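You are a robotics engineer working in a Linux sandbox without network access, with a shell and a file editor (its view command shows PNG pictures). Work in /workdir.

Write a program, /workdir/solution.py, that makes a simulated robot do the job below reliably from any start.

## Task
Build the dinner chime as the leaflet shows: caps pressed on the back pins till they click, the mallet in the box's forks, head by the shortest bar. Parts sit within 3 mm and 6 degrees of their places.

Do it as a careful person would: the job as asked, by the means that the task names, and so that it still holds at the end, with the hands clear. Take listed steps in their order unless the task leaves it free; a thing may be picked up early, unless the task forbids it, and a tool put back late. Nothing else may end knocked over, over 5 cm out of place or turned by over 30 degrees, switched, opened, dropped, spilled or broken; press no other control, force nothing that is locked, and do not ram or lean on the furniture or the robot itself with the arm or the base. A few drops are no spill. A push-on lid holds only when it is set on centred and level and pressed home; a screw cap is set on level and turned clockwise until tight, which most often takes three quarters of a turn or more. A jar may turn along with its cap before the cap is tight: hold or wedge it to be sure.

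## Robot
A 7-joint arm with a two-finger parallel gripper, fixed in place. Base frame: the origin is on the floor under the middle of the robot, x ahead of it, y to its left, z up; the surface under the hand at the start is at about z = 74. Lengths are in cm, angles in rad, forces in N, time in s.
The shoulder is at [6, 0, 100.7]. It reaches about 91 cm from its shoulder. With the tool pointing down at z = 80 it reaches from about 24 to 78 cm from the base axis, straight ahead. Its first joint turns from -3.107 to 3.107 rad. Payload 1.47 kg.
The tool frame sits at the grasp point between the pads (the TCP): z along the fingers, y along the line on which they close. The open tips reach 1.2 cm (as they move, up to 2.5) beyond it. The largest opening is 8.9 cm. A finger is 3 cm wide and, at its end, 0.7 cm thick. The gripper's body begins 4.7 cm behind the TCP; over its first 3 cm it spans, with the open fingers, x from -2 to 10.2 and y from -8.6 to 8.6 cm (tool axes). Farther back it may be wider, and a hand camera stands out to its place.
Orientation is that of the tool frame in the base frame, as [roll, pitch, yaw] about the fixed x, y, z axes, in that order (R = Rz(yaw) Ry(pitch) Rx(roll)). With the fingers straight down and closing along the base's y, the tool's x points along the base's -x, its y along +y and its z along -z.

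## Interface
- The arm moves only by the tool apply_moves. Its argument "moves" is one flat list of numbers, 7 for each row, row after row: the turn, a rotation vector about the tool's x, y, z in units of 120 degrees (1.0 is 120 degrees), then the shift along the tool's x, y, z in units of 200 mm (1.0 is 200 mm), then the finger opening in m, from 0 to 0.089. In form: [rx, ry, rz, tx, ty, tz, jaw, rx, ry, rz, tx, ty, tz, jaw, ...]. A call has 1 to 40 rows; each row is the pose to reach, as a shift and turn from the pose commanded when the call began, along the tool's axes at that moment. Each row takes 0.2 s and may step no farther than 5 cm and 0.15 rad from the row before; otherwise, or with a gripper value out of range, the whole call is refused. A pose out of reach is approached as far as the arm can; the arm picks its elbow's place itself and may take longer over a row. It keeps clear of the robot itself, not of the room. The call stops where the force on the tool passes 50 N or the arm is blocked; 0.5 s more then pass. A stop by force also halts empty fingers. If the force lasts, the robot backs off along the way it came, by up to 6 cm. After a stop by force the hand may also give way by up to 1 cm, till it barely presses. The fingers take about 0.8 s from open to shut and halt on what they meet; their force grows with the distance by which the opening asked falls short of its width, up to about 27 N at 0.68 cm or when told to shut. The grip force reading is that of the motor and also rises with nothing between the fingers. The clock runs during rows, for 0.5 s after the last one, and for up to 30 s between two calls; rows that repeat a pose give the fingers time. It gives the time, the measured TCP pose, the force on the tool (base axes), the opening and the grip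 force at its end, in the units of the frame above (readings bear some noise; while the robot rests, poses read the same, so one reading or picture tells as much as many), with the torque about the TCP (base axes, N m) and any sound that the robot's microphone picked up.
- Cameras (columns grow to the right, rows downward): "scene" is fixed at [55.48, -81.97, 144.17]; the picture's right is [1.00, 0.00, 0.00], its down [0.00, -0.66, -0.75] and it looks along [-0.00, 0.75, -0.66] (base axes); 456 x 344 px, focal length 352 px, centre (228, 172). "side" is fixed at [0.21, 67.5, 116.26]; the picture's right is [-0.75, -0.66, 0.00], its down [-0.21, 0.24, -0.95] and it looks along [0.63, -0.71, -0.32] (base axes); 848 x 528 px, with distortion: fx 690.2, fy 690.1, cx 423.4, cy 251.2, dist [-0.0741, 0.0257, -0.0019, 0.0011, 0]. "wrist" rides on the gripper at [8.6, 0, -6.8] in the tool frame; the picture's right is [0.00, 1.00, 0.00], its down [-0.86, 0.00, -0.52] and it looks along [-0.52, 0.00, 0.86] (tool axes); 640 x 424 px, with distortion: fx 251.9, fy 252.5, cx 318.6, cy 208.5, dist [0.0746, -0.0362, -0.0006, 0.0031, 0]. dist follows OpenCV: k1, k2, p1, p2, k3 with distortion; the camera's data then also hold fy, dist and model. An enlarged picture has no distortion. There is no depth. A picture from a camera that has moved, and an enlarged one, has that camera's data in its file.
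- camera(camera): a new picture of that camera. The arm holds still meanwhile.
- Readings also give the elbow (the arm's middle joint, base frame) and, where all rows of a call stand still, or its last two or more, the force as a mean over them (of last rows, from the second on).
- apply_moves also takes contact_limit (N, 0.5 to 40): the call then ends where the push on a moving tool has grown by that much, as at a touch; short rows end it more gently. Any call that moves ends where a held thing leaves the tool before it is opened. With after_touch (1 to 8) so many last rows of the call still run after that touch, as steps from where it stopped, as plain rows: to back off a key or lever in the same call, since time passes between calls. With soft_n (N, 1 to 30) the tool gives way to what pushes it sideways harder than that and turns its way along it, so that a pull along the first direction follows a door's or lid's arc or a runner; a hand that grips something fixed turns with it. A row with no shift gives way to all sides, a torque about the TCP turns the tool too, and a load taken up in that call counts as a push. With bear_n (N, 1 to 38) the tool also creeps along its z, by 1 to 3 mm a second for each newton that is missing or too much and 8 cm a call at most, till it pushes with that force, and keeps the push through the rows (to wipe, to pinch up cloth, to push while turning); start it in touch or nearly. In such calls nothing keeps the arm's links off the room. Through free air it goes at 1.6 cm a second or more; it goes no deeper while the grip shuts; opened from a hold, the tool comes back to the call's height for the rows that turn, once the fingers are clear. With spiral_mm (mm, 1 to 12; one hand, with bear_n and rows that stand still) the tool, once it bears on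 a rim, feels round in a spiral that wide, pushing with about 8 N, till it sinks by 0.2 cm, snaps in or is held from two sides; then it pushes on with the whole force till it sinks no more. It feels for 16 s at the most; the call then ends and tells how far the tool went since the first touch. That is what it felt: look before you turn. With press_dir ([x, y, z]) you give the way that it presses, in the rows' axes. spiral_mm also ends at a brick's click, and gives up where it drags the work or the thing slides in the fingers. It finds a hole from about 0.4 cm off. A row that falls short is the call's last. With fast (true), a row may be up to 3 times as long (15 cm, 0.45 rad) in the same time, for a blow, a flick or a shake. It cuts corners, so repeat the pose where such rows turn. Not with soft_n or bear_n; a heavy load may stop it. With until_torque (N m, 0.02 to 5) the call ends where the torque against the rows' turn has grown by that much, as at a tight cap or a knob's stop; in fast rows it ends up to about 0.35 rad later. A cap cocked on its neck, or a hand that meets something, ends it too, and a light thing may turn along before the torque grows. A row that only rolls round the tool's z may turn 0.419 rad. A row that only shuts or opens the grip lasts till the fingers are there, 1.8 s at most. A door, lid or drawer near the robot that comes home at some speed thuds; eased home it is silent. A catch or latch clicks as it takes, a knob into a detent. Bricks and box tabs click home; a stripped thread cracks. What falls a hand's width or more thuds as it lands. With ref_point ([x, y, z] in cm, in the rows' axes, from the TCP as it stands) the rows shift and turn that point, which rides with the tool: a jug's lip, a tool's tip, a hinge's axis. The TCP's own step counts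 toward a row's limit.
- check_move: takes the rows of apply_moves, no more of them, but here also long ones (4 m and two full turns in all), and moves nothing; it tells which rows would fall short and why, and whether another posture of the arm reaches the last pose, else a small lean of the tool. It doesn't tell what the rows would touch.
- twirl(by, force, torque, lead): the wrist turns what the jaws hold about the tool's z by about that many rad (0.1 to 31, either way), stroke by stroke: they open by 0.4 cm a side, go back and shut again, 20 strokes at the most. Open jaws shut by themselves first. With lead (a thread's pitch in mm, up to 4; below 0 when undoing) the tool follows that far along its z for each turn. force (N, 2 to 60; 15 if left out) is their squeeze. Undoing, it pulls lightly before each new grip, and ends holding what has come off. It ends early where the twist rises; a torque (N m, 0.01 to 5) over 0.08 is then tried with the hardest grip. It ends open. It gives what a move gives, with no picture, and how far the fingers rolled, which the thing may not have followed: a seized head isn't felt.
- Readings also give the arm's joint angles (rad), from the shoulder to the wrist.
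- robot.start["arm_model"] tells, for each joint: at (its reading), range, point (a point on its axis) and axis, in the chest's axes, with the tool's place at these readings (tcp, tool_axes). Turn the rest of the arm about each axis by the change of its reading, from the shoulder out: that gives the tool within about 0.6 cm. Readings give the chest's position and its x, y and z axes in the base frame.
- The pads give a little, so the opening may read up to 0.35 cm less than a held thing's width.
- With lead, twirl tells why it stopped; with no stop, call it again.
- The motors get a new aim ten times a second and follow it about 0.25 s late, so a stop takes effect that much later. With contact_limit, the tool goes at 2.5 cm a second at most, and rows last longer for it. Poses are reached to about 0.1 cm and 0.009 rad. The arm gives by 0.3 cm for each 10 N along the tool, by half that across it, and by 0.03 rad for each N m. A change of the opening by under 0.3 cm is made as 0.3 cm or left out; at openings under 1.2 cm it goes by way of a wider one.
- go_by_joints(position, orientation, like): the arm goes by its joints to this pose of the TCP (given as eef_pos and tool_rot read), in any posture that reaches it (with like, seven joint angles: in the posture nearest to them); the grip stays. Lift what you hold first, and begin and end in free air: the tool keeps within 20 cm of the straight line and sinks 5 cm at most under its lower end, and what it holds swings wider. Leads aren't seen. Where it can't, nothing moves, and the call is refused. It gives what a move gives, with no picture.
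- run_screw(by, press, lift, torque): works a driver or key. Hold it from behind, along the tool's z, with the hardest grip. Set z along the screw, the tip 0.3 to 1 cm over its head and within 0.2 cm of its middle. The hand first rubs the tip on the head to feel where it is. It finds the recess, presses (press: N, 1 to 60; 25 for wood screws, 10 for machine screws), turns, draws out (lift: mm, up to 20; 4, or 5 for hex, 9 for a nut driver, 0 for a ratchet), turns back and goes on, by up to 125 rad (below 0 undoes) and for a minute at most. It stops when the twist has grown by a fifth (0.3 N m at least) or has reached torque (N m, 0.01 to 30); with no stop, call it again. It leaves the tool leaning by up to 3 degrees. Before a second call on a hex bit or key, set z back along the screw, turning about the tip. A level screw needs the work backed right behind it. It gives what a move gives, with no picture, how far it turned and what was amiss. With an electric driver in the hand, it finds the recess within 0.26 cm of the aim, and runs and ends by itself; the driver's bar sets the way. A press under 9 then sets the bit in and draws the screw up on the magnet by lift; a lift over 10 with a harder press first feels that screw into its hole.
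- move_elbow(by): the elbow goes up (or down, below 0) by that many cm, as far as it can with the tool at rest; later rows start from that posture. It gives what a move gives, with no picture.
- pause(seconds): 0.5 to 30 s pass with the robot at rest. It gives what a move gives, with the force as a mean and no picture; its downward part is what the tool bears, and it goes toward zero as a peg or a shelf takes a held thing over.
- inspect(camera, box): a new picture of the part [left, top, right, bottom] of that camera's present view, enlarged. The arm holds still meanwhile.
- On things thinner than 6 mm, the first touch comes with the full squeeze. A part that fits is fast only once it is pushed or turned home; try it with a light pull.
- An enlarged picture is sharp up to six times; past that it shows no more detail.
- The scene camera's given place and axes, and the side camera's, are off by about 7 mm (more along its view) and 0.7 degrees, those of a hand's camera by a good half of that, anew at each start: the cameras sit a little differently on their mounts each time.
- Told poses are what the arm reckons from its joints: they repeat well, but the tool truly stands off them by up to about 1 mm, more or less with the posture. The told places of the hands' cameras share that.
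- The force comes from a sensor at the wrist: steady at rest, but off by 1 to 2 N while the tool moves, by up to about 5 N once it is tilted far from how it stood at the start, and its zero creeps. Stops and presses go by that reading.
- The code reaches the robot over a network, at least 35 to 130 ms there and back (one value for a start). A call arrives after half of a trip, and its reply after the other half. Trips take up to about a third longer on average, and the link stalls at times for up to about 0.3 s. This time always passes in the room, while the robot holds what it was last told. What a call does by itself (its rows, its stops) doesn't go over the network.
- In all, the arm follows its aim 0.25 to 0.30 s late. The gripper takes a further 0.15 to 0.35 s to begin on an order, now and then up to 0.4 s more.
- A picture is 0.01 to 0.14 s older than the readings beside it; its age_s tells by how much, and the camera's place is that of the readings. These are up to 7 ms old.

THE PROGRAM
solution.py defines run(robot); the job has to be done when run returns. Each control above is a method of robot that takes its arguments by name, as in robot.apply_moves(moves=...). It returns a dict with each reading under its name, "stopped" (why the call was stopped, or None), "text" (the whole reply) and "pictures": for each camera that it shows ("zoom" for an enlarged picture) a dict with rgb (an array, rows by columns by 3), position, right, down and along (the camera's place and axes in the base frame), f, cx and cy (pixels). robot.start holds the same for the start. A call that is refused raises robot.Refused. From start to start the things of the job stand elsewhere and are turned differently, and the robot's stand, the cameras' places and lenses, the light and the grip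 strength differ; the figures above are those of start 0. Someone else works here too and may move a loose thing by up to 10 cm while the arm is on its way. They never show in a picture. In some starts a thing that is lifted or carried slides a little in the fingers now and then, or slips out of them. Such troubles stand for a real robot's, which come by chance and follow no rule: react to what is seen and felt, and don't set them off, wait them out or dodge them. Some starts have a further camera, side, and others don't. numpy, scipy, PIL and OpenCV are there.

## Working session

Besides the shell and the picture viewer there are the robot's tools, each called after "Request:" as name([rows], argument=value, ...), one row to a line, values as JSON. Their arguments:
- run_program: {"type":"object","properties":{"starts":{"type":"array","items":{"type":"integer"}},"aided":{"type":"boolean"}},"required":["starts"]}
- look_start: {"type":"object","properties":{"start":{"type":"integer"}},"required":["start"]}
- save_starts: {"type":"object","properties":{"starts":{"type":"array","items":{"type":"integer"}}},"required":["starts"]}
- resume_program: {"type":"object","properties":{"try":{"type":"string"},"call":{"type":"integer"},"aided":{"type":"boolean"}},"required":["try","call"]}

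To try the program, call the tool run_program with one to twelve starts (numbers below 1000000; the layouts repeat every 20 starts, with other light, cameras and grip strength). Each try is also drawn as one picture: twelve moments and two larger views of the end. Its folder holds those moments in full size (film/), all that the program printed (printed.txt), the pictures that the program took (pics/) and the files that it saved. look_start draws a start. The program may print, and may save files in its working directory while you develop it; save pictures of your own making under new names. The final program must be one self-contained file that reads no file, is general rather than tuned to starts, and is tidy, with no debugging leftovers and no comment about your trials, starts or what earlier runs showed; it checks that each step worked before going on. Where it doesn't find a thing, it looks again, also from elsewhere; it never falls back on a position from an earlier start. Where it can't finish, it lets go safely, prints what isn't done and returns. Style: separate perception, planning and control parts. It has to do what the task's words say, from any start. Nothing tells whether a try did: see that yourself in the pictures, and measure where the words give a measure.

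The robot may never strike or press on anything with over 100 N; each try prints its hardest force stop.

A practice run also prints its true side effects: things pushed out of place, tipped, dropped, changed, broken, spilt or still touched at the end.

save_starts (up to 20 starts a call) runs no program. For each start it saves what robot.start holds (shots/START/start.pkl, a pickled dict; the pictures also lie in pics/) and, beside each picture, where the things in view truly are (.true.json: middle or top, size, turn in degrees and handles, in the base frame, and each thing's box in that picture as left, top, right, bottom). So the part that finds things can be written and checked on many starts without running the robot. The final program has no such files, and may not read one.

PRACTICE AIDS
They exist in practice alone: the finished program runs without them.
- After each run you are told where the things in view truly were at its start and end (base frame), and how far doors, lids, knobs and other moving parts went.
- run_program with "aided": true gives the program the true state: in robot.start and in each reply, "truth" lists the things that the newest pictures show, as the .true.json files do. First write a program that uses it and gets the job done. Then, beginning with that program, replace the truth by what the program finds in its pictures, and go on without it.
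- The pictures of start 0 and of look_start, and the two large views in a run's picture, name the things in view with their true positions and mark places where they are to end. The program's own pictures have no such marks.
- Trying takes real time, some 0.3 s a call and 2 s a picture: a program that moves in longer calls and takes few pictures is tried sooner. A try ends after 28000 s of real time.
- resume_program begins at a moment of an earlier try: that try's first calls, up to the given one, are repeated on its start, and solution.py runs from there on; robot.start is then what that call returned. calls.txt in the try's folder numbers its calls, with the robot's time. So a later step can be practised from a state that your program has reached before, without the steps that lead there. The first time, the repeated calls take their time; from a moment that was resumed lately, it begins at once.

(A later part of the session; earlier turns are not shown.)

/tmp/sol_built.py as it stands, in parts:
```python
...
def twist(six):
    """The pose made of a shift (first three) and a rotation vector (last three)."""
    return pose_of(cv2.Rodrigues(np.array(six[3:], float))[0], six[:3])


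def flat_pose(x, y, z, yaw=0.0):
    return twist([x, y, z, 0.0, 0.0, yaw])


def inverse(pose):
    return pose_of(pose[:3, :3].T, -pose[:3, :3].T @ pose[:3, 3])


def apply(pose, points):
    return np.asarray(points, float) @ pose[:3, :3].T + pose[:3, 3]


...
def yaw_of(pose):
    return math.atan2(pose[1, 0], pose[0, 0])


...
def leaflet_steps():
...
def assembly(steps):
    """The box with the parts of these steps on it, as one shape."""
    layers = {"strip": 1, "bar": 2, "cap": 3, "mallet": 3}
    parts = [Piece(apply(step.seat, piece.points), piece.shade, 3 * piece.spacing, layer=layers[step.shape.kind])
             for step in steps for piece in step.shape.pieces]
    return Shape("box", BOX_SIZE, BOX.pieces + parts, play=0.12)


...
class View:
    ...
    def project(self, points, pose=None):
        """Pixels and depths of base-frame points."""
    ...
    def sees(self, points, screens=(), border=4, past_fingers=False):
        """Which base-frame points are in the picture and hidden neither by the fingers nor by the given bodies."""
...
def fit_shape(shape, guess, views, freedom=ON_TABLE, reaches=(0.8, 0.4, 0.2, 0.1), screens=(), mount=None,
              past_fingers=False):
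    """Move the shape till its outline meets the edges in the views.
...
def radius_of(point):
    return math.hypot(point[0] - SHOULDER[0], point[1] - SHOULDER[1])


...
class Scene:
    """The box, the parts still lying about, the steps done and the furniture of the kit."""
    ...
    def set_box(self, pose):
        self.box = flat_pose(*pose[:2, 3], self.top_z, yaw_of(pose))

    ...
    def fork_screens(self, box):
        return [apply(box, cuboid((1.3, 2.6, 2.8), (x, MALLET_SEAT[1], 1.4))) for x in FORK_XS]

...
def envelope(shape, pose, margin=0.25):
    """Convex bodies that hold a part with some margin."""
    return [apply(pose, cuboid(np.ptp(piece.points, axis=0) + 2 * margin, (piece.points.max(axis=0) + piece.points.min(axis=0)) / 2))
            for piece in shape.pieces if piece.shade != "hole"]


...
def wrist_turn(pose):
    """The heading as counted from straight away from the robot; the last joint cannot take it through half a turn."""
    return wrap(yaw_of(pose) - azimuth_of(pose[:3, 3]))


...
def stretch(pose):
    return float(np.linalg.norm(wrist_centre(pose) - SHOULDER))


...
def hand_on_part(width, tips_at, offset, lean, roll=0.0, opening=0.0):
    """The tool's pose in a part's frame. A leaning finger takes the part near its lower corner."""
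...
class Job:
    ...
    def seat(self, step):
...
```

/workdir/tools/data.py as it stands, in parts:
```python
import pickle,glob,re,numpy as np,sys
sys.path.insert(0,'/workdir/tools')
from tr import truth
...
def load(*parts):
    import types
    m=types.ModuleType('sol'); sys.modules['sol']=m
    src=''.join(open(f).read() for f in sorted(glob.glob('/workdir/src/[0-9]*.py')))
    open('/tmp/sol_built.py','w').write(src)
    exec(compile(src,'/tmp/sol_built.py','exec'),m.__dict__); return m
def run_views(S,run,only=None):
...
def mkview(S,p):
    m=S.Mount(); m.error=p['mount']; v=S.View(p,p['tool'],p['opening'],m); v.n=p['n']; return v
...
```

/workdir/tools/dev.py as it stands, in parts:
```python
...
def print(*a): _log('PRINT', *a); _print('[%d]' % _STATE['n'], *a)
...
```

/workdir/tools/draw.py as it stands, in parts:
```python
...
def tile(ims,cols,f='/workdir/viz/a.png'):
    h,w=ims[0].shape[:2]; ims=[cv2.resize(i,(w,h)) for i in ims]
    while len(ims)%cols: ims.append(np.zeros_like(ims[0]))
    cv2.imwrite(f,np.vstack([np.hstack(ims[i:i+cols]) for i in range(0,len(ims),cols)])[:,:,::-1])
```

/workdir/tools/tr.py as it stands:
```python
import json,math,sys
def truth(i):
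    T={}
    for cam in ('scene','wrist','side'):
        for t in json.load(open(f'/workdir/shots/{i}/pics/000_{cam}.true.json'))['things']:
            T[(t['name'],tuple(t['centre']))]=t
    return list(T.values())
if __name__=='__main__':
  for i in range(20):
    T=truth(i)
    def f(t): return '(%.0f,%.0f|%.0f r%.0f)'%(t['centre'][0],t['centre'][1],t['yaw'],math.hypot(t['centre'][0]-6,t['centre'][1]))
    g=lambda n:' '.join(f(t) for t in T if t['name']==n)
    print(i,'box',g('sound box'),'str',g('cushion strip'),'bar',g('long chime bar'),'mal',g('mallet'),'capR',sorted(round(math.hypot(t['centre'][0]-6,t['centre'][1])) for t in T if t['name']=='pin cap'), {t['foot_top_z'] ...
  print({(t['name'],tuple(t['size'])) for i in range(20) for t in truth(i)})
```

View /workdir/viz/a.png

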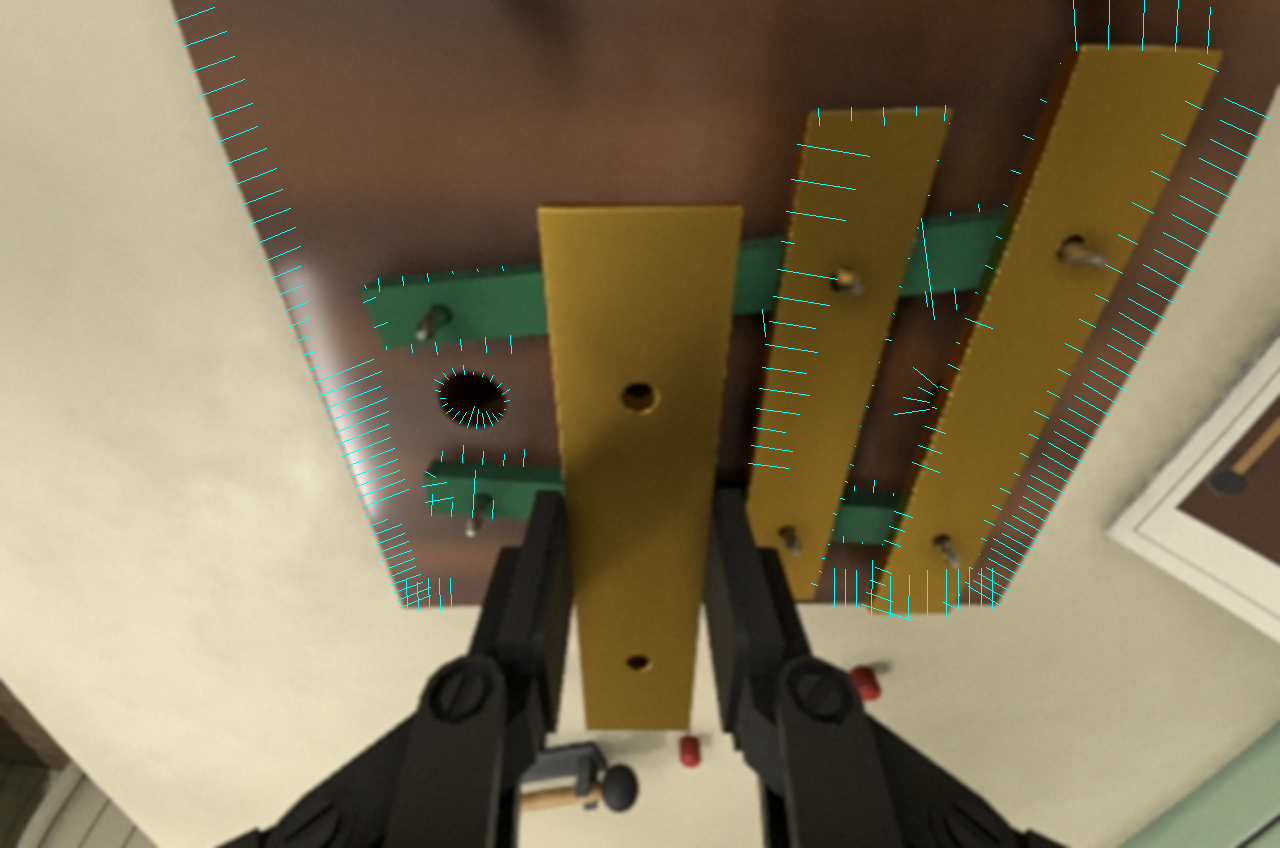

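```bash
cd /workdir; cat > /tmp/c1.py <<'E'
import sys; sys.path.insert(0,'/workdir/tools')
from data import *; from draw import *
S=load(); ims=[]
for run,lo in (('009_start45',212),('009_start50',222),('009_start41',205),('009_start44',180)):
    k=0
    for p in run_views(S,run,lambda p:p['n']>lo and not p['holding']):
        v=mkview(S,p)
        for t in p['truth']:
            if t['name']=='pin cap' and (t['tilt']>5):
                c=np.array(t['centre']); px,d=v.project(c[None])
                if v.sees(c[None],border=15)[0] and k<8:
                    u,w=px[0]; h=int(1.9*v.focal/d[0])
                    crop=cv2.getRectSubPix(np.ascontiguousarray(p['rgb']),(2*h,2*h),(float(u),float(w)))
                    im=cv2.resize(crop,(160,160),interpolation=cv2.INTER_CUBIC); cv2.putText(im,'%s %d t%d d%.0f'%(run[-2:],p['n'],t['tilt'],d[0]),(2,12),0,.4,(0,0,255)); ims.append(im); k+=1
                    if k==1: print(run,t)
tile(ims,8)
E
python /tmp/c1.py
```

```text
009_start45 {'name': 'pin cap', 'centre': [72.8, -23.8, 74.8], 'size': [1.6, 1.6, 1.6], 'yaw': 101.0, 'tilt': 180, 'foot_top_z': [74.0, 75.7]}
009_start50 {'name': 'pin cap', 'centre': [70.9, -33.9, 74.8], 'size': [1.6, 1.6, 1.6], 'yaw': 53.0, 'tilt': 87, 'foot_top_z': [73.7, 75.9]}
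009_start41 {'name': 'pin cap', 'centre': [73.6, -1.4, 80.8], 'size': [1.6, 1.6, 1.6], 'yaw': 96.0, 'tilt': 87, 'foot_top_z': [79.7, 81.9]}
009_start44 {'name': 'pin cap', 'centre': [19.7, -71.0, 74.8], 'size': [1.6, 1.6, 1.6], 'yaw': -29.0, 'tilt': 90, 'foot_top_z': [73.8, 75.7]}
```

View /workdir/viz/a.png

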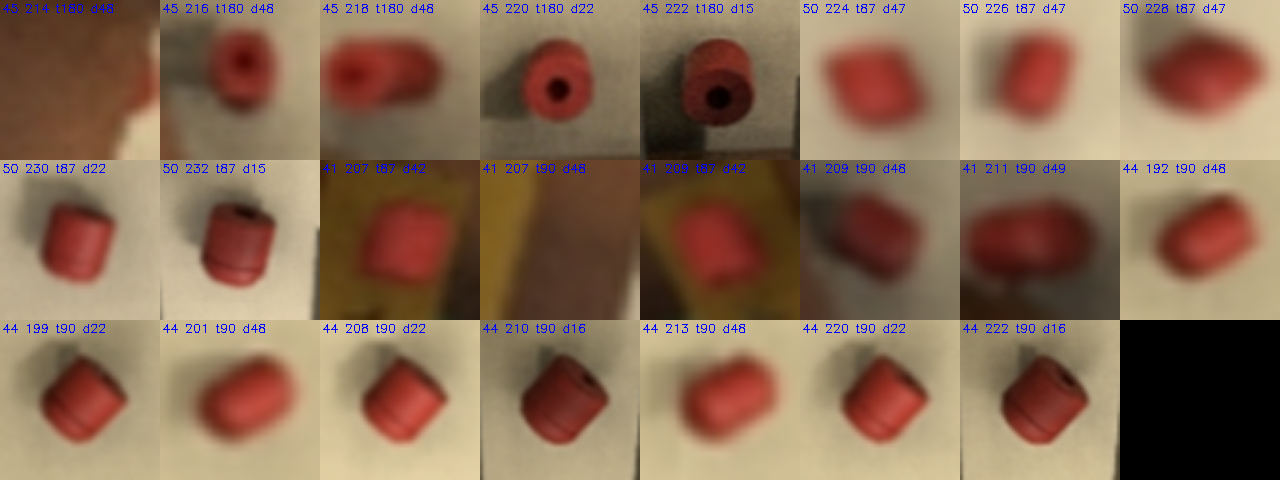

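```bash
cd /workdir; python tools/tr.py | cut -c1-170 | head -20; python /tmp/pl.py | cut -c1-330
```

```text
0 box (64,-4|-90 r58) str (59,-26|-1 r59) (57,-30|2 r60) bar (68,35|-120 r71) mal (50,-46|1 r64) capR [56, 58, 62, 81] {74.0}
1 box (66,-5|-85 r60) str (40,-21|-28 r40) (68,-26|-15 r67) bar (69,36|-84 r72) mal (69,-45|-27 r78) capR [45, 56, 61, 79] {74.0}
2 box (52,-40|-144 r61) str (42,-72|-135 r80) (33,-58|-47 r64) bar (80,-13|-141 r75) mal (28,-67|-55 r70) capR [38, 43, 68, 72] {74.0}
3 box (65,-7|17 r59) str (37,-19|-110 r37) (56,-32|5 r59) bar (56,33|-101 r60) mal (59,-45|-7 r69) capR [57, 58, 65, 71] {74.0}
4 box (53,-47|-138 r66) str (34,-64|130 r70) (25,-32|-118 r37) bar (72,-10|-142 r67) mal (26,-80|-84 r82) capR [55, 58, 63, 85] {74.0}
5 box (67,-9|3 r62) str (40,-21|111 r40) (75,-27|0 r74) bar (55,29|-104 r57) mal (54,-44|7 r65) capR [60, 62, 66, 79] {74.0}
6 box (62,-9|-88 r56) str (62,-25|0 r61) (51,-30|-7 r55) bar (61,28|-123 r61) mal (68,-48|-16 r78) capR [64, 65, 72, 80] {74.0}
7 box (66,7|-176 r61) str (44,5|78 r38) (62,-10|1 r57) bar (62,47|-109 r73) mal (53,-28|21 r54) capR [51, 64, 66, 71] {74.0}
8 box (52,-45|-118 r65) str (42,-67|-43 r76) (20,-36|120 r38) bar (71,-8|-115 r65) mal (22,-64|-38 r66) capR [57, 59, 68, 71] {74.0}
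9 box (64,3|-88 r58) str (43,-0|-107 r37) (58,-17|178 r55) bar (54,41|-85 r64) mal (56,-36|-29 r62) capR [45, 63, 68, 82] {74.0}
10 box (65,-5|-89 r59) str (66,-24|7 r64) (43,-17|-94 r41) bar (67,33|-61 r70) mal (68,-46|4 r77) capR [61, 62, 64, 74] {74.0}
11 box (60,-6|-169 r54) str (61,-25|-5 r60) (70,-32|-2 r71) bar (51,33|-78 r56) mal (51,-45|3 r63) capR [48, 59, 65, 80] {74.0}
12 box (62,-11|-106 r57) str (61,-31|177 r63) (72,-54|179 r85) bar (66,30|-121 r67) mal (62,-46|4 r72) capR [46, 59, 70, 81] {74.0}
13 box (68,-6|-84 r62) str (58,-27|-6 r58) (59,-32|178 r62) bar (60,33|-83 r63) mal (60,-42|-2 r69) capR [51, 60, 79, 86] {74.0}
14 box (54,-46|-136 r67) str (37,-30|-123 r43) (28,-53|-17 r58) bar (75,-13|-124 r70) mal (17,-70|-30 r71) capR [64, 68, 70, 80] {74.0}
15 box (61,-11|-90 r56) str (58,-29|1 r59) (42,-47|-93 r59) bar (57,24|-69 r56) mal (66,-54|17 r81) capR [60, 66, 68, 72] {74.0}
16 box (58,-5|-88 r53) str (59,-24|-180 r58) (57,-29|-5 r59) bar (66,35|-71 r69) mal (60,-46|10 r71) capR [56, 57, 68, 76] {74.0}
17 box (66,-4|94 r60) str (61,-21|3 r59) (66,-26|7 r65) bar (54,34|-123 r58) mal (61,-42|-33 r69) capR [56, 67, 70, 79] {74.0}
18 box (61,-5|-90 r55) str (59,-24|-179 r59) (56,-29|-1 r58) bar (51,34|-97 r56) mal (60,-43|-16 r70) capR [42, 58, 72, 81] {74.0}
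19 box (51,-43|-137 r62) str (37,-61|136 r68) (32,-63|-42 r68) bar (75,-15|-159 r71) mal (28,-75|-40 r78) capR [58, 65, 74, 79] {74.0}
0 1s 
1 1s 
2 1s strip:NONE | bar c1.6 l22 r0 t-41 x-0.6 w4.5 s61.0
3 1s 
4 2s strip c2.0 l-8 r-0 t-56 x-1.5 w3.0 s32.2 | cap c2.0 l48 r0 t-0 x-1.1 w2.9 s62.1 | mallet c1.8 l30 r0 t-8 x1.2 w2.4 s61.1
5 1s 
6 1s 
7 1s 
8 1s 
9 1s 
10 1s 
11 1s 
12 1s strip c5.9 l38 r-3 t42 x2.0 w3.0 s63.7
13 1s cap c2.3 l48 r0 t5 x-1.1 w2.9 s62.8
14 3s strip c2.4 l-8 r-0 t-77 x-1.5 w3.0 s36.9
15 1s mallet c2.1 l21 r-21 t66 x-0.8 w2.4 s61.9
16 1s 
17 1s 
18 1s 
19 1s 
```

Request:
look_start(start=2)

```text
time_s: 0.0
eef_pos: [19.49, -47.44, 105.63]
tool_rot: [-3.142, 0.002, 3.14]
wrist_force: [0.0, 0.0, 0.0]
ft_torque: [0.0, 0.0, 0.0]
opening: 8.88
grasp_force: 0.0
joint angles: [-1.281, 0.047, -0.012, 1.73, 0.002, 1.365, 1.848]
elbow: [7.8, -6.39, 129.71]
chest position: [0.01, 0.01, 100.7]
chest axes: [[1.0, -0.0002, 0.0], [0.0002, 1.0, 0.0], [0.0, 0.0, 1.0]]
pictures: runs/012_start2/pics/000_scene.png, runs/012_start2/pics/000_wrist.png, runs/012_start2/pics/000_side.png
```

View /workdir/runs/012_start2/pics/000_scene.png

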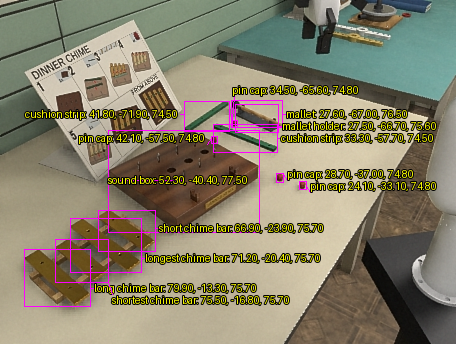

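View /workdir/runs/012_start2/pics/000_side.png

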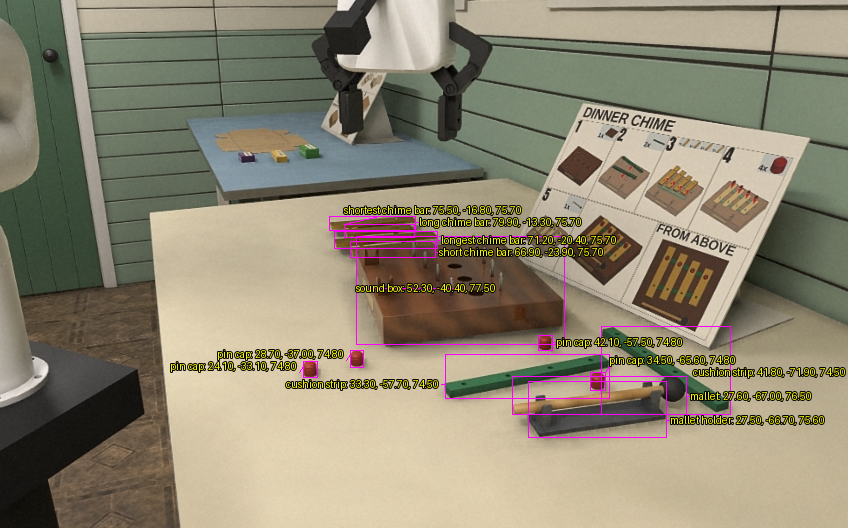

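```bash
cd /workdir; cat > /tmp/far.py <<'E'
import sys; sys.path.insert(0,'/workdir/tools')
from data import *
S=load()
for t in truth(2): print(t['name'],t['centre'],t['yaw'])
pose=S.flat_pose(42,-72,74.5,np.radians(-135))
t=[t for t in truth(2) if 'strip' in t['name'] and t['centre'][1]<-70][0]; pose=S.flat_pose(*t['centre'],np.radians(t['yaw']))
for x in (-10.5,0,10.5): print(x,S.radius_of(S.apply(pose,(x,0,0))))
for roll in (0,7,10,14,18,22):
    best=[]
    for turn in (0,np.pi):
        for off in np.linspace(-9.5,9.5,20):
            for lean in (-15,-8,0,8,15,22,30,38):
              for sg in (1,-1):
                held=S.hand_on_part(1.75,-0.35,off,np.radians(lean),np.radians(roll*sg),2.45)
                tool=pose@S.flat_pose(0,0,0,turn)@S.twist([0,0,0,np.radians(roll*sg),0,0])@held
                best.append((round(S.stretch(tool),1),turn,off,lean,sg,round(np.degrees(S.wrist_turn(tool)))))
    best.sort(); print(roll,best[0],[b for b in best if abs(b[2])<5][0])
E
python /tmp/far.py
```

```text
sound box [52.3, -40.4, 77.5] -144.0
cushion strip [41.8, -71.9, 74.5] -135.0
cushion strip [33.3, -57.7, 74.5] -47.0
longest chime bar [71.2, -20.4, 75.7] -141.0
long chime bar [79.9, -13.3, 75.7] -141.0
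short chime bar [66.9, -23.9, 75.7] -141.0
shortest chime bar [75.5, -16.8, 75.7] -141.0
mallet [27.6, -67.0, 76.5] -55.0
pin cap [24.1, -33.1, 74.8] -16.0
pin cap [28.7, -37.0, 74.8] -161.0
pin cap [34.5, -65.6, 74.8] 96.0
pin cap [42.1, -57.5, 74.8] 74.0
mallet holder [27.5, -66.7, 75.6] -55.0
-10.5 77.62372285057242
0 80.31967380411851
10.5 84.24700380914162
0 (68.7, 0, np.float64(-9.5), 30, -1, -78) (68.9, 0, np.float64(-4.5), 38, -1, -75)
7 (65.8, 0, np.float64(-9.5), 22, 1, -81) (66.3, 0, np.float64(-4.5), 30, 1, -79)
10 (64.6, 0, np.float64(-9.5), 22, 1, -82) (65.1, 0, np.float64(-4.5), 30, 1, -80)
14 (62.9, 0, np.float64(-9.5), 22, 1, -84) (63.6, 0, np.float64(-4.5), 22, 1, -80)
18 (61.3, 0, np.float64(-9.5), 22, 1, -85) (62.1, 0, np.float64(-4.5), 22, 1, -82)
22 (59.8, 0, np.float64(-9.5), 22, 1, -87) (60.6, 0, np.float64(-4.5), 22, 1, -83)
```

```bash
cd /workdir; ls runs/009_start46/film | head -20; cat runs/009_start46/printed.txt; cat > /tmp/ev.py <<'E'
import sys; sys.path.insert(0,'/workdir/tools')
from data import *
import os
from multiprocessing import Pool
S=load(); np.set_printoptions(precision=3,suppress=True,linewidth=170)
V={'flat':(1,(0.5,0.5,0.01,0.001,0.001,0.03)),'z':(1,(0.5,0.5,0.1,0.001,0.001,0.03)),'6':(1,(0.5,0.5,0.1,0.004,0.004,0.03)),'6b':(1,(0.5,0.5,0.03,0.001,0.001,0.03)),'6c':(0.3,(0.5,0.5,0.05,0.002,0.002,0.03)),'6d':(0.1,(0.5,0.5,0.05,0.002,0.002,0.03))}
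def do(d):
    run=os.path.basename(d); out=[]; seen=set()
    for p in run_views(S,run,lambda p:p['holding'] and not p['zoom'] and p['tool'][2,3]<85.5):
        k=len(p['done'])
        if k in seen: continue
        seen.add(k)
        v=mkview(S,p); sc=S.Scene(S.leaflet_steps()); sc.table_z=p['table_z']; sc.set_box(p['box']); sc.done=[sc.wanted[i] for i in p['done']]; st=sc.wanted[k]
        sh=st.shape; part=v.tool@p['grip']
        tb=[t for t in p['truth'] if t['name']=='sound box']; tp=min(p['truth'],key=lambda t:np.linalg.norm(np.array(t['centre'])-part[:3,3]))
        if not tb or np.linalg.norm(np.array(tp['centre'])-part[:3,3])>.6: continue
        scr=S.envelope(sh,part)+sc.fork_screens(sc.box); r=[]; sup=[]
        for name,(w,fr) in V.items():
            a=S.assembly(sc.done)
            for pc in a.pieces[5:]: pc.spacing/=w
            f=S.fit_shape(a,sc.box,[v],fr,(.6,.3,.15,.08),scr)
            yaw=np.clip(np.degrees(S.yaw_of(f.pose)),tb[0]['yaw']-.5,tb[0]['yaw']+.5)
            true=np.array(tp['centre'])-S.apply(S.flat_pose(*tb[0]['centre'][:2],78.4,np.radians(yaw)),st.seat[:3,3])
            e=(part[:3,3]-S.apply(f.pose,st.seat[:3,3]))-true
            h=S.yaw_of(v.tool); r.append(S.flat_pose(0,0,0,-h)[:3,:3]@e); sup.append(f.support)
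        out.append((sh.kind,np.array(r),sup,run,k))
    return out
with Pool(8) as P: R=sum(P.map(do,sorted(glob.glob('/workdir/runs/009*'))),[])
for kind in ('strip','bar','cap','mallet'):
    E=np.array([r[1] for r in R if r[0]==kind]); U=np.array([r[2] for r in R if r[0]==kind]); print(kind,len(E))
    for i,n in enumerate(V): print('  ',n,'mean',E[:,i].mean(0),'sd',E[:,i].std(0),'max xy %.2f'%np.linalg.norm(E[:,i,:2],axis=1).max(),'minsup %.2f'%U[:,i].min())
E
nproc; OMP_NUM_THREADS=1 python /tmp/ev.py
```

```text
00_0s.png
01_27s.png
02_47s.png
03_76s.png
04_93s.png
05_124s.png
06_150s.png
07_190s.png
08_227s.png
09_289s.png
10_340s.png
11_414s.png
t 414 calls 260 done 11
2
strip 24
   flat mean [ 0.035 -0.001 -0.01 ] sd [0.037 0.063 0.041] max xy 0.19 minsup 0.87
   z mean [ 0.018 -0.006 -0.041] sd [0.047 0.051 0.052] max xy 0.12 minsup 0.92
   6 mean [ 0.017 -0.007 -0.055] sd [0.047 0.06  0.048] max xy 0.13 minsup 0.92
   6b mean [ 0.024 -0.005 -0.031] sd [0.043 0.055 0.046] max xy 0.13 minsup 0.92
   6c mean [ 0.018 -0.008 -0.04 ] sd [0.046 0.052 0.049] max xy 0.12 minsup 0.92
   6d mean [ 0.017 -0.009 -0.04 ] sd [0.046 0.051 0.049] max xy 0.12 minsup 0.92
bar 42
   flat mean [-0.015 -0.048  0.044] sd [0.066 0.091 0.049] max xy 0.23 minsup 0.67
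   z mean [-0.042 -0.024 -0.019] sd [0.063 0.056 0.054] max xy 0.17 minsup 0.83
   6 mean [-0.042 -0.029 -0.018] sd [0.062 0.061 0.057] max xy 0.17 minsup 0.82
   6b mean [-0.034 -0.027 -0.004] sd [0.061 0.059 0.048] max xy 0.16 minsup 0.83
   6c mean [-0.038 -0.021 -0.003] sd [0.062 0.054 0.047] max xy 0.19 minsup 0.81
   6d mean [-0.04  -0.013  0.009] sd [0.062 0.054 0.041] max xy 0.20 minsup 0.77
cap 36
   flat mean [-0.014 -0.019 -0.02 ] sd [0.097 0.073 0.068] max xy 0.33 minsup 0.41
   z mean [-0.032 -0.014 -0.082] sd [0.095 0.048 0.078] max xy 0.32 minsup 0.82
   6 mean [-0.031 -0.02  -0.09 ] sd [0.095 0.052 0.082] max xy 0.32 minsup 0.84
   6b mean [-0.027 -0.017 -0.054] sd [0.099 0.059 0.067] max xy 0.34 minsup 0.46
   6c mean [-0.032 -0.011 -0.063] sd [0.098 0.052 0.068] max xy 0.32 minsup 0.80
   6d mean [-0.026 -0.006 -0.054] sd [0.096 0.053 0.066] max xy 0.32 minsup 0.67
mallet 6
   flat mean [ 0.008 -0.114  0.003] sd [0.162 0.06  0.139] max xy 0.30 minsup 0.86
   z mean [-0.03  -0.04  -0.106] sd [0.143 0.037 0.129] max xy 0.33 minsup 0.88
   6 mean [-0.029 -0.042 -0.121] sd [0.144 0.043 0.134] max xy 0.33 minsup 0.88
   6b mean [-0.016 -0.08  -0.058] sd [0.148 0.037 0.136] max xy 0.31 minsup 0.88
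   6c mean [-0.019 -0.039 -0.079] sd [0.149 0.041 0.13 ] max xy 0.32 minsup 0.83
   6d mean [-0.007 -0.016 -0.025] sd [0.156 0.051 0.139] max xy 0.31 minsup 0.65
```

```bash
cd /workdir; cat > tools/chk.py <<'E'
"""End state of aided runs: each part's offset from its seat, from the newest truth."""
import sys; sys.path.insert(0,'/workdir/tools')
from data import *
import os
S=load(); np.set_printoptions(precision=2,suppress=True,linewidth=170)
for d in sorted(glob.glob('/workdir/runs/'+sys.argv[1]+'*')):
    P=pickle.load(open(d+'/views.pkl','rb')); T=P[-1]['truth']
    if not T: continue
    b=[t for t in T if t['name']=='sound box']
    if not b: continue
    b=b[0]; yaw=np.clip(np.degrees(S.yaw_of(P[-1]['box'])),b['yaw']-.5,b['yaw']+.5); B=S.flat_pose(*b['centre'][:2],78.4,np.radians(yaw)); o=[]
    for st in S.leaflet_steps():
        c=[t for t in T if st.shape.kind in t['name'].split()[-1]]
        if not c: o.append('?'); continue
        t=min(c,key=lambda t:np.linalg.norm(np.array(t['centre'])-S.apply(B,st.seat[:3,3])))
        e=S.apply(S.inverse(B),t['centre'])-st.seat[:3,3]
        o.append(str(e) if st.shape.kind=='mallet' else '%.2f'%np.linalg.norm(e)+('t%d'%t['tilt'] if t['tilt']>1 else ''))
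    print(os.path.basename(d),' '.join(o))
E
python tools/chk.py 009; for r in 46 51 52 53 54 55; do grep -A1 "in_hand mallet" runs/009_start$r/log.txt | grep -v "^--" | tail -4 | cut -c1-140 | sed 's/ sd.*//'; done
```

```text
009_start41 0.07 0.06 0.05 0.05 0.08 0.07 0.04 1.90t87 0.04 5.61 [40.59 10.7  -3.82]
009_start44 0.07 0.06 0.09 0.04 0.09 0.05 0.06 0.03 0.15 5.52 [41.83 17.16 -3.82]
009_start45 0.12 0.13 0.05 0.04 0.07 0.07 0.07 0.07 0.08 1.55t168 [-14.73 -22.77  -3.82]
009_start46 0.02 0.02 0.07 0.10 0.06 0.07 0.01 0.01 0.04 0.06 [ 0.02  0.01 -0.02]
009_start47 0.05 0.11 0.01 0.07 5.57 11.17 19.39 21.56 20.17 19.80 [12.34 47.62 -3.82]
009_start49 0.12 3.30 16.54 21.38 26.53 31.82 36.00 30.48 25.01 19.62 [38.49  1.27 -3.82]
009_start50 0.09 0.02 0.16 0.05 0.05 0.09 0.12 0.10 0.09 1.61t63 [41.24 13.08 -3.82]
009_start51 0.03 0.05 0.08 0.10 0.12 0.11 0.01 0.08 0.06 0.05 [-0.23  0.07 -0.02]
009_start52 0.13 0.02 0.11 0.10 0.10 0.14 0.06 0.06 0.01 0.07 [-0.23 -0.03 -0.02]
009_start53 0.11 0.03 0.09 0.13 0.07 0.12 0.03 0.03 0.10 0.06 [-0.17  0.08 -0.02]
009_start54 0.08 0.10 0.05 0.05 0.09 0.07 0.05 0.05 0.05 0.04 [-0.08  0.03 -0.02]
009_start55 0.02 0.10 0.03 0.09 0.05 0.08 0.10 0.11 0.15 0.07 [ 0.11  0.02 -0.02]
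[251 400s] in_hand mallet (-0.77 0.04 1.78|-180.0 -20.0 -0.1) <-0.17 -0.04 0.08|0.0 -2.0 0.1> sup 0.92 seen 0.58 err 0.26
[251 400s]    TRUE mallet in tool [-0.67  0.08  1.84] est-true [0.04 0.12 0.02] tilt 11 est 2.0
[253 402s] in_hand mallet (-0.77 0.14 1.78|-179.7 -20.0 -0.9) <0.00 -0.10 -0.00|-0.0 -0.0 0.7> sup 0.86 seen 0.61 err 0.51
[253 402s]    TRUE mallet in tool [-0.68  0.14  1.9 ] est-true [-0.01  0.12  0.08] tilt 11 est 0.2
[238 366s] in_hand mallet (1.58 -0.04 1.31|180.0 -0.0 -180.0) <-0.08 -0.04 0.00|-0.0 0.0 -0.0> sup 0.99 seen 0.28 err 0.44
[238 366s]    TRUE mallet in tool [ 1.76 -0.03  1.28] est-true [-0.18 -0.03 -0.03] tilt 0 est 0.1
[240 368s] in_hand mallet (1.65 -0.05 1.31|180.0 -0.0 -179.9) <-0.07 -0.01 0.00|-0.0 0.0 -0.1> sup 0.96 seen 0.29 err 0.52
[240 368s]    TRUE mallet in tool [ 1.74 -0.06  1.28] est-true [-0.08 -0.02 -0.03] tilt 0 est 0.1
[241 370s] in_hand mallet (-1.82 -0.01 1.42|180.0 -6.1 0.2) <-0.00 0.00 0.00|-0.0 -0.0 -0.1> sup 0.94 seen 0.65 err 0.41
[241 370s]    TRUE mallet in tool [-1.83 -0.05  1.6 ] est-true [-0.03  0.02  0.17] tilt 11 est 0.1
[245 375s] in_hand mallet (-1.82 -0.01 1.42|180.0 -6.1 0.1) <0.00 -0.00 0.00|-0.0 -0.0 0.0> sup 0.96 seen 0.65 err 0.41
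[245 375s]    TRUE mallet in tool [-1.82 -0.03  1.6 ] est-true [-0.01  0.02  0.18] tilt 11 est 0.1
[236 358s] in_hand mallet (-1.83 0.09 1.19|-180.0 -6.4 -0.1) <-0.02 -0.09 0.06|-0.0 -1.6 0.1> sup 0.92 seen 0.61 err 0.30
[236 358s]    TRUE mallet in tool [-1.9   0.08  1.32] est-true [-0.   -0.06  0.14] tilt 1 est 1.6
[238 360s] in_hand mallet (-1.83 0.09 1.19|-180.0 -6.4 -0.1) <0.00 -0.01 0.00|-0.0 0.0 0.0> sup 0.91 seen 0.62 err 0.42
[238 360s]    TRUE mallet in tool [-1.9   0.06  1.26] est-true [-0.03 -0.07  0.08] tilt 2 est 0.1
[250 388s] in_hand mallet (-1.87 0.10 1.81|-180.0 -3.4 -0.4) <0.03 -0.10 -0.23|-0.0 -4.6 0.4> sup 1.00 seen 0.60 err 0.32
[250 388s]    TRUE mallet in tool [-1.97  0.17  1.58] est-true [-0.04 -0.14 -0.21] tilt 11 est 4.5
[252 390s] in_hand mallet (-1.87 0.11 1.81|-180.0 -3.4 -0.4) <-0.00 -0.01 0.00|-0.0 -0.0 0.0> sup 0.94 seen 0.61 err 0.41
[252 390s]    TRUE mallet in tool [-1.89  0.09  1.5 ] est-true [-0.04 -0.01 -0.3 ] tilt 12 est 0.3
[229 350s] in_hand mallet (-0.93 0.01 2.26|-180.0 -18.9 -0.1) <-0.14 -0.01 -0.10|-0.0 -3.1 0.1> sup 0.91 seen 0.57 err 0.28
[229 350s]    TRUE mallet in tool [-0.74 -0.06  2.26] est-true [-0.07  0.18 -0.07] tilt 23 est 3.3
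[231 352s] in_hand mallet (-0.93 0.03 2.26|-179.9 -18.9 -0.2) <-0.00 -0.01 0.00|0.0 -0.0 0.1> sup 0.97 seen 0.57 err 0.31
[231 352s]    TRUE mallet in tool [-0.8  -0.17  2.3 ] est-true [-0.19  0.14 -0.01] tilt 23 est 0.2
```

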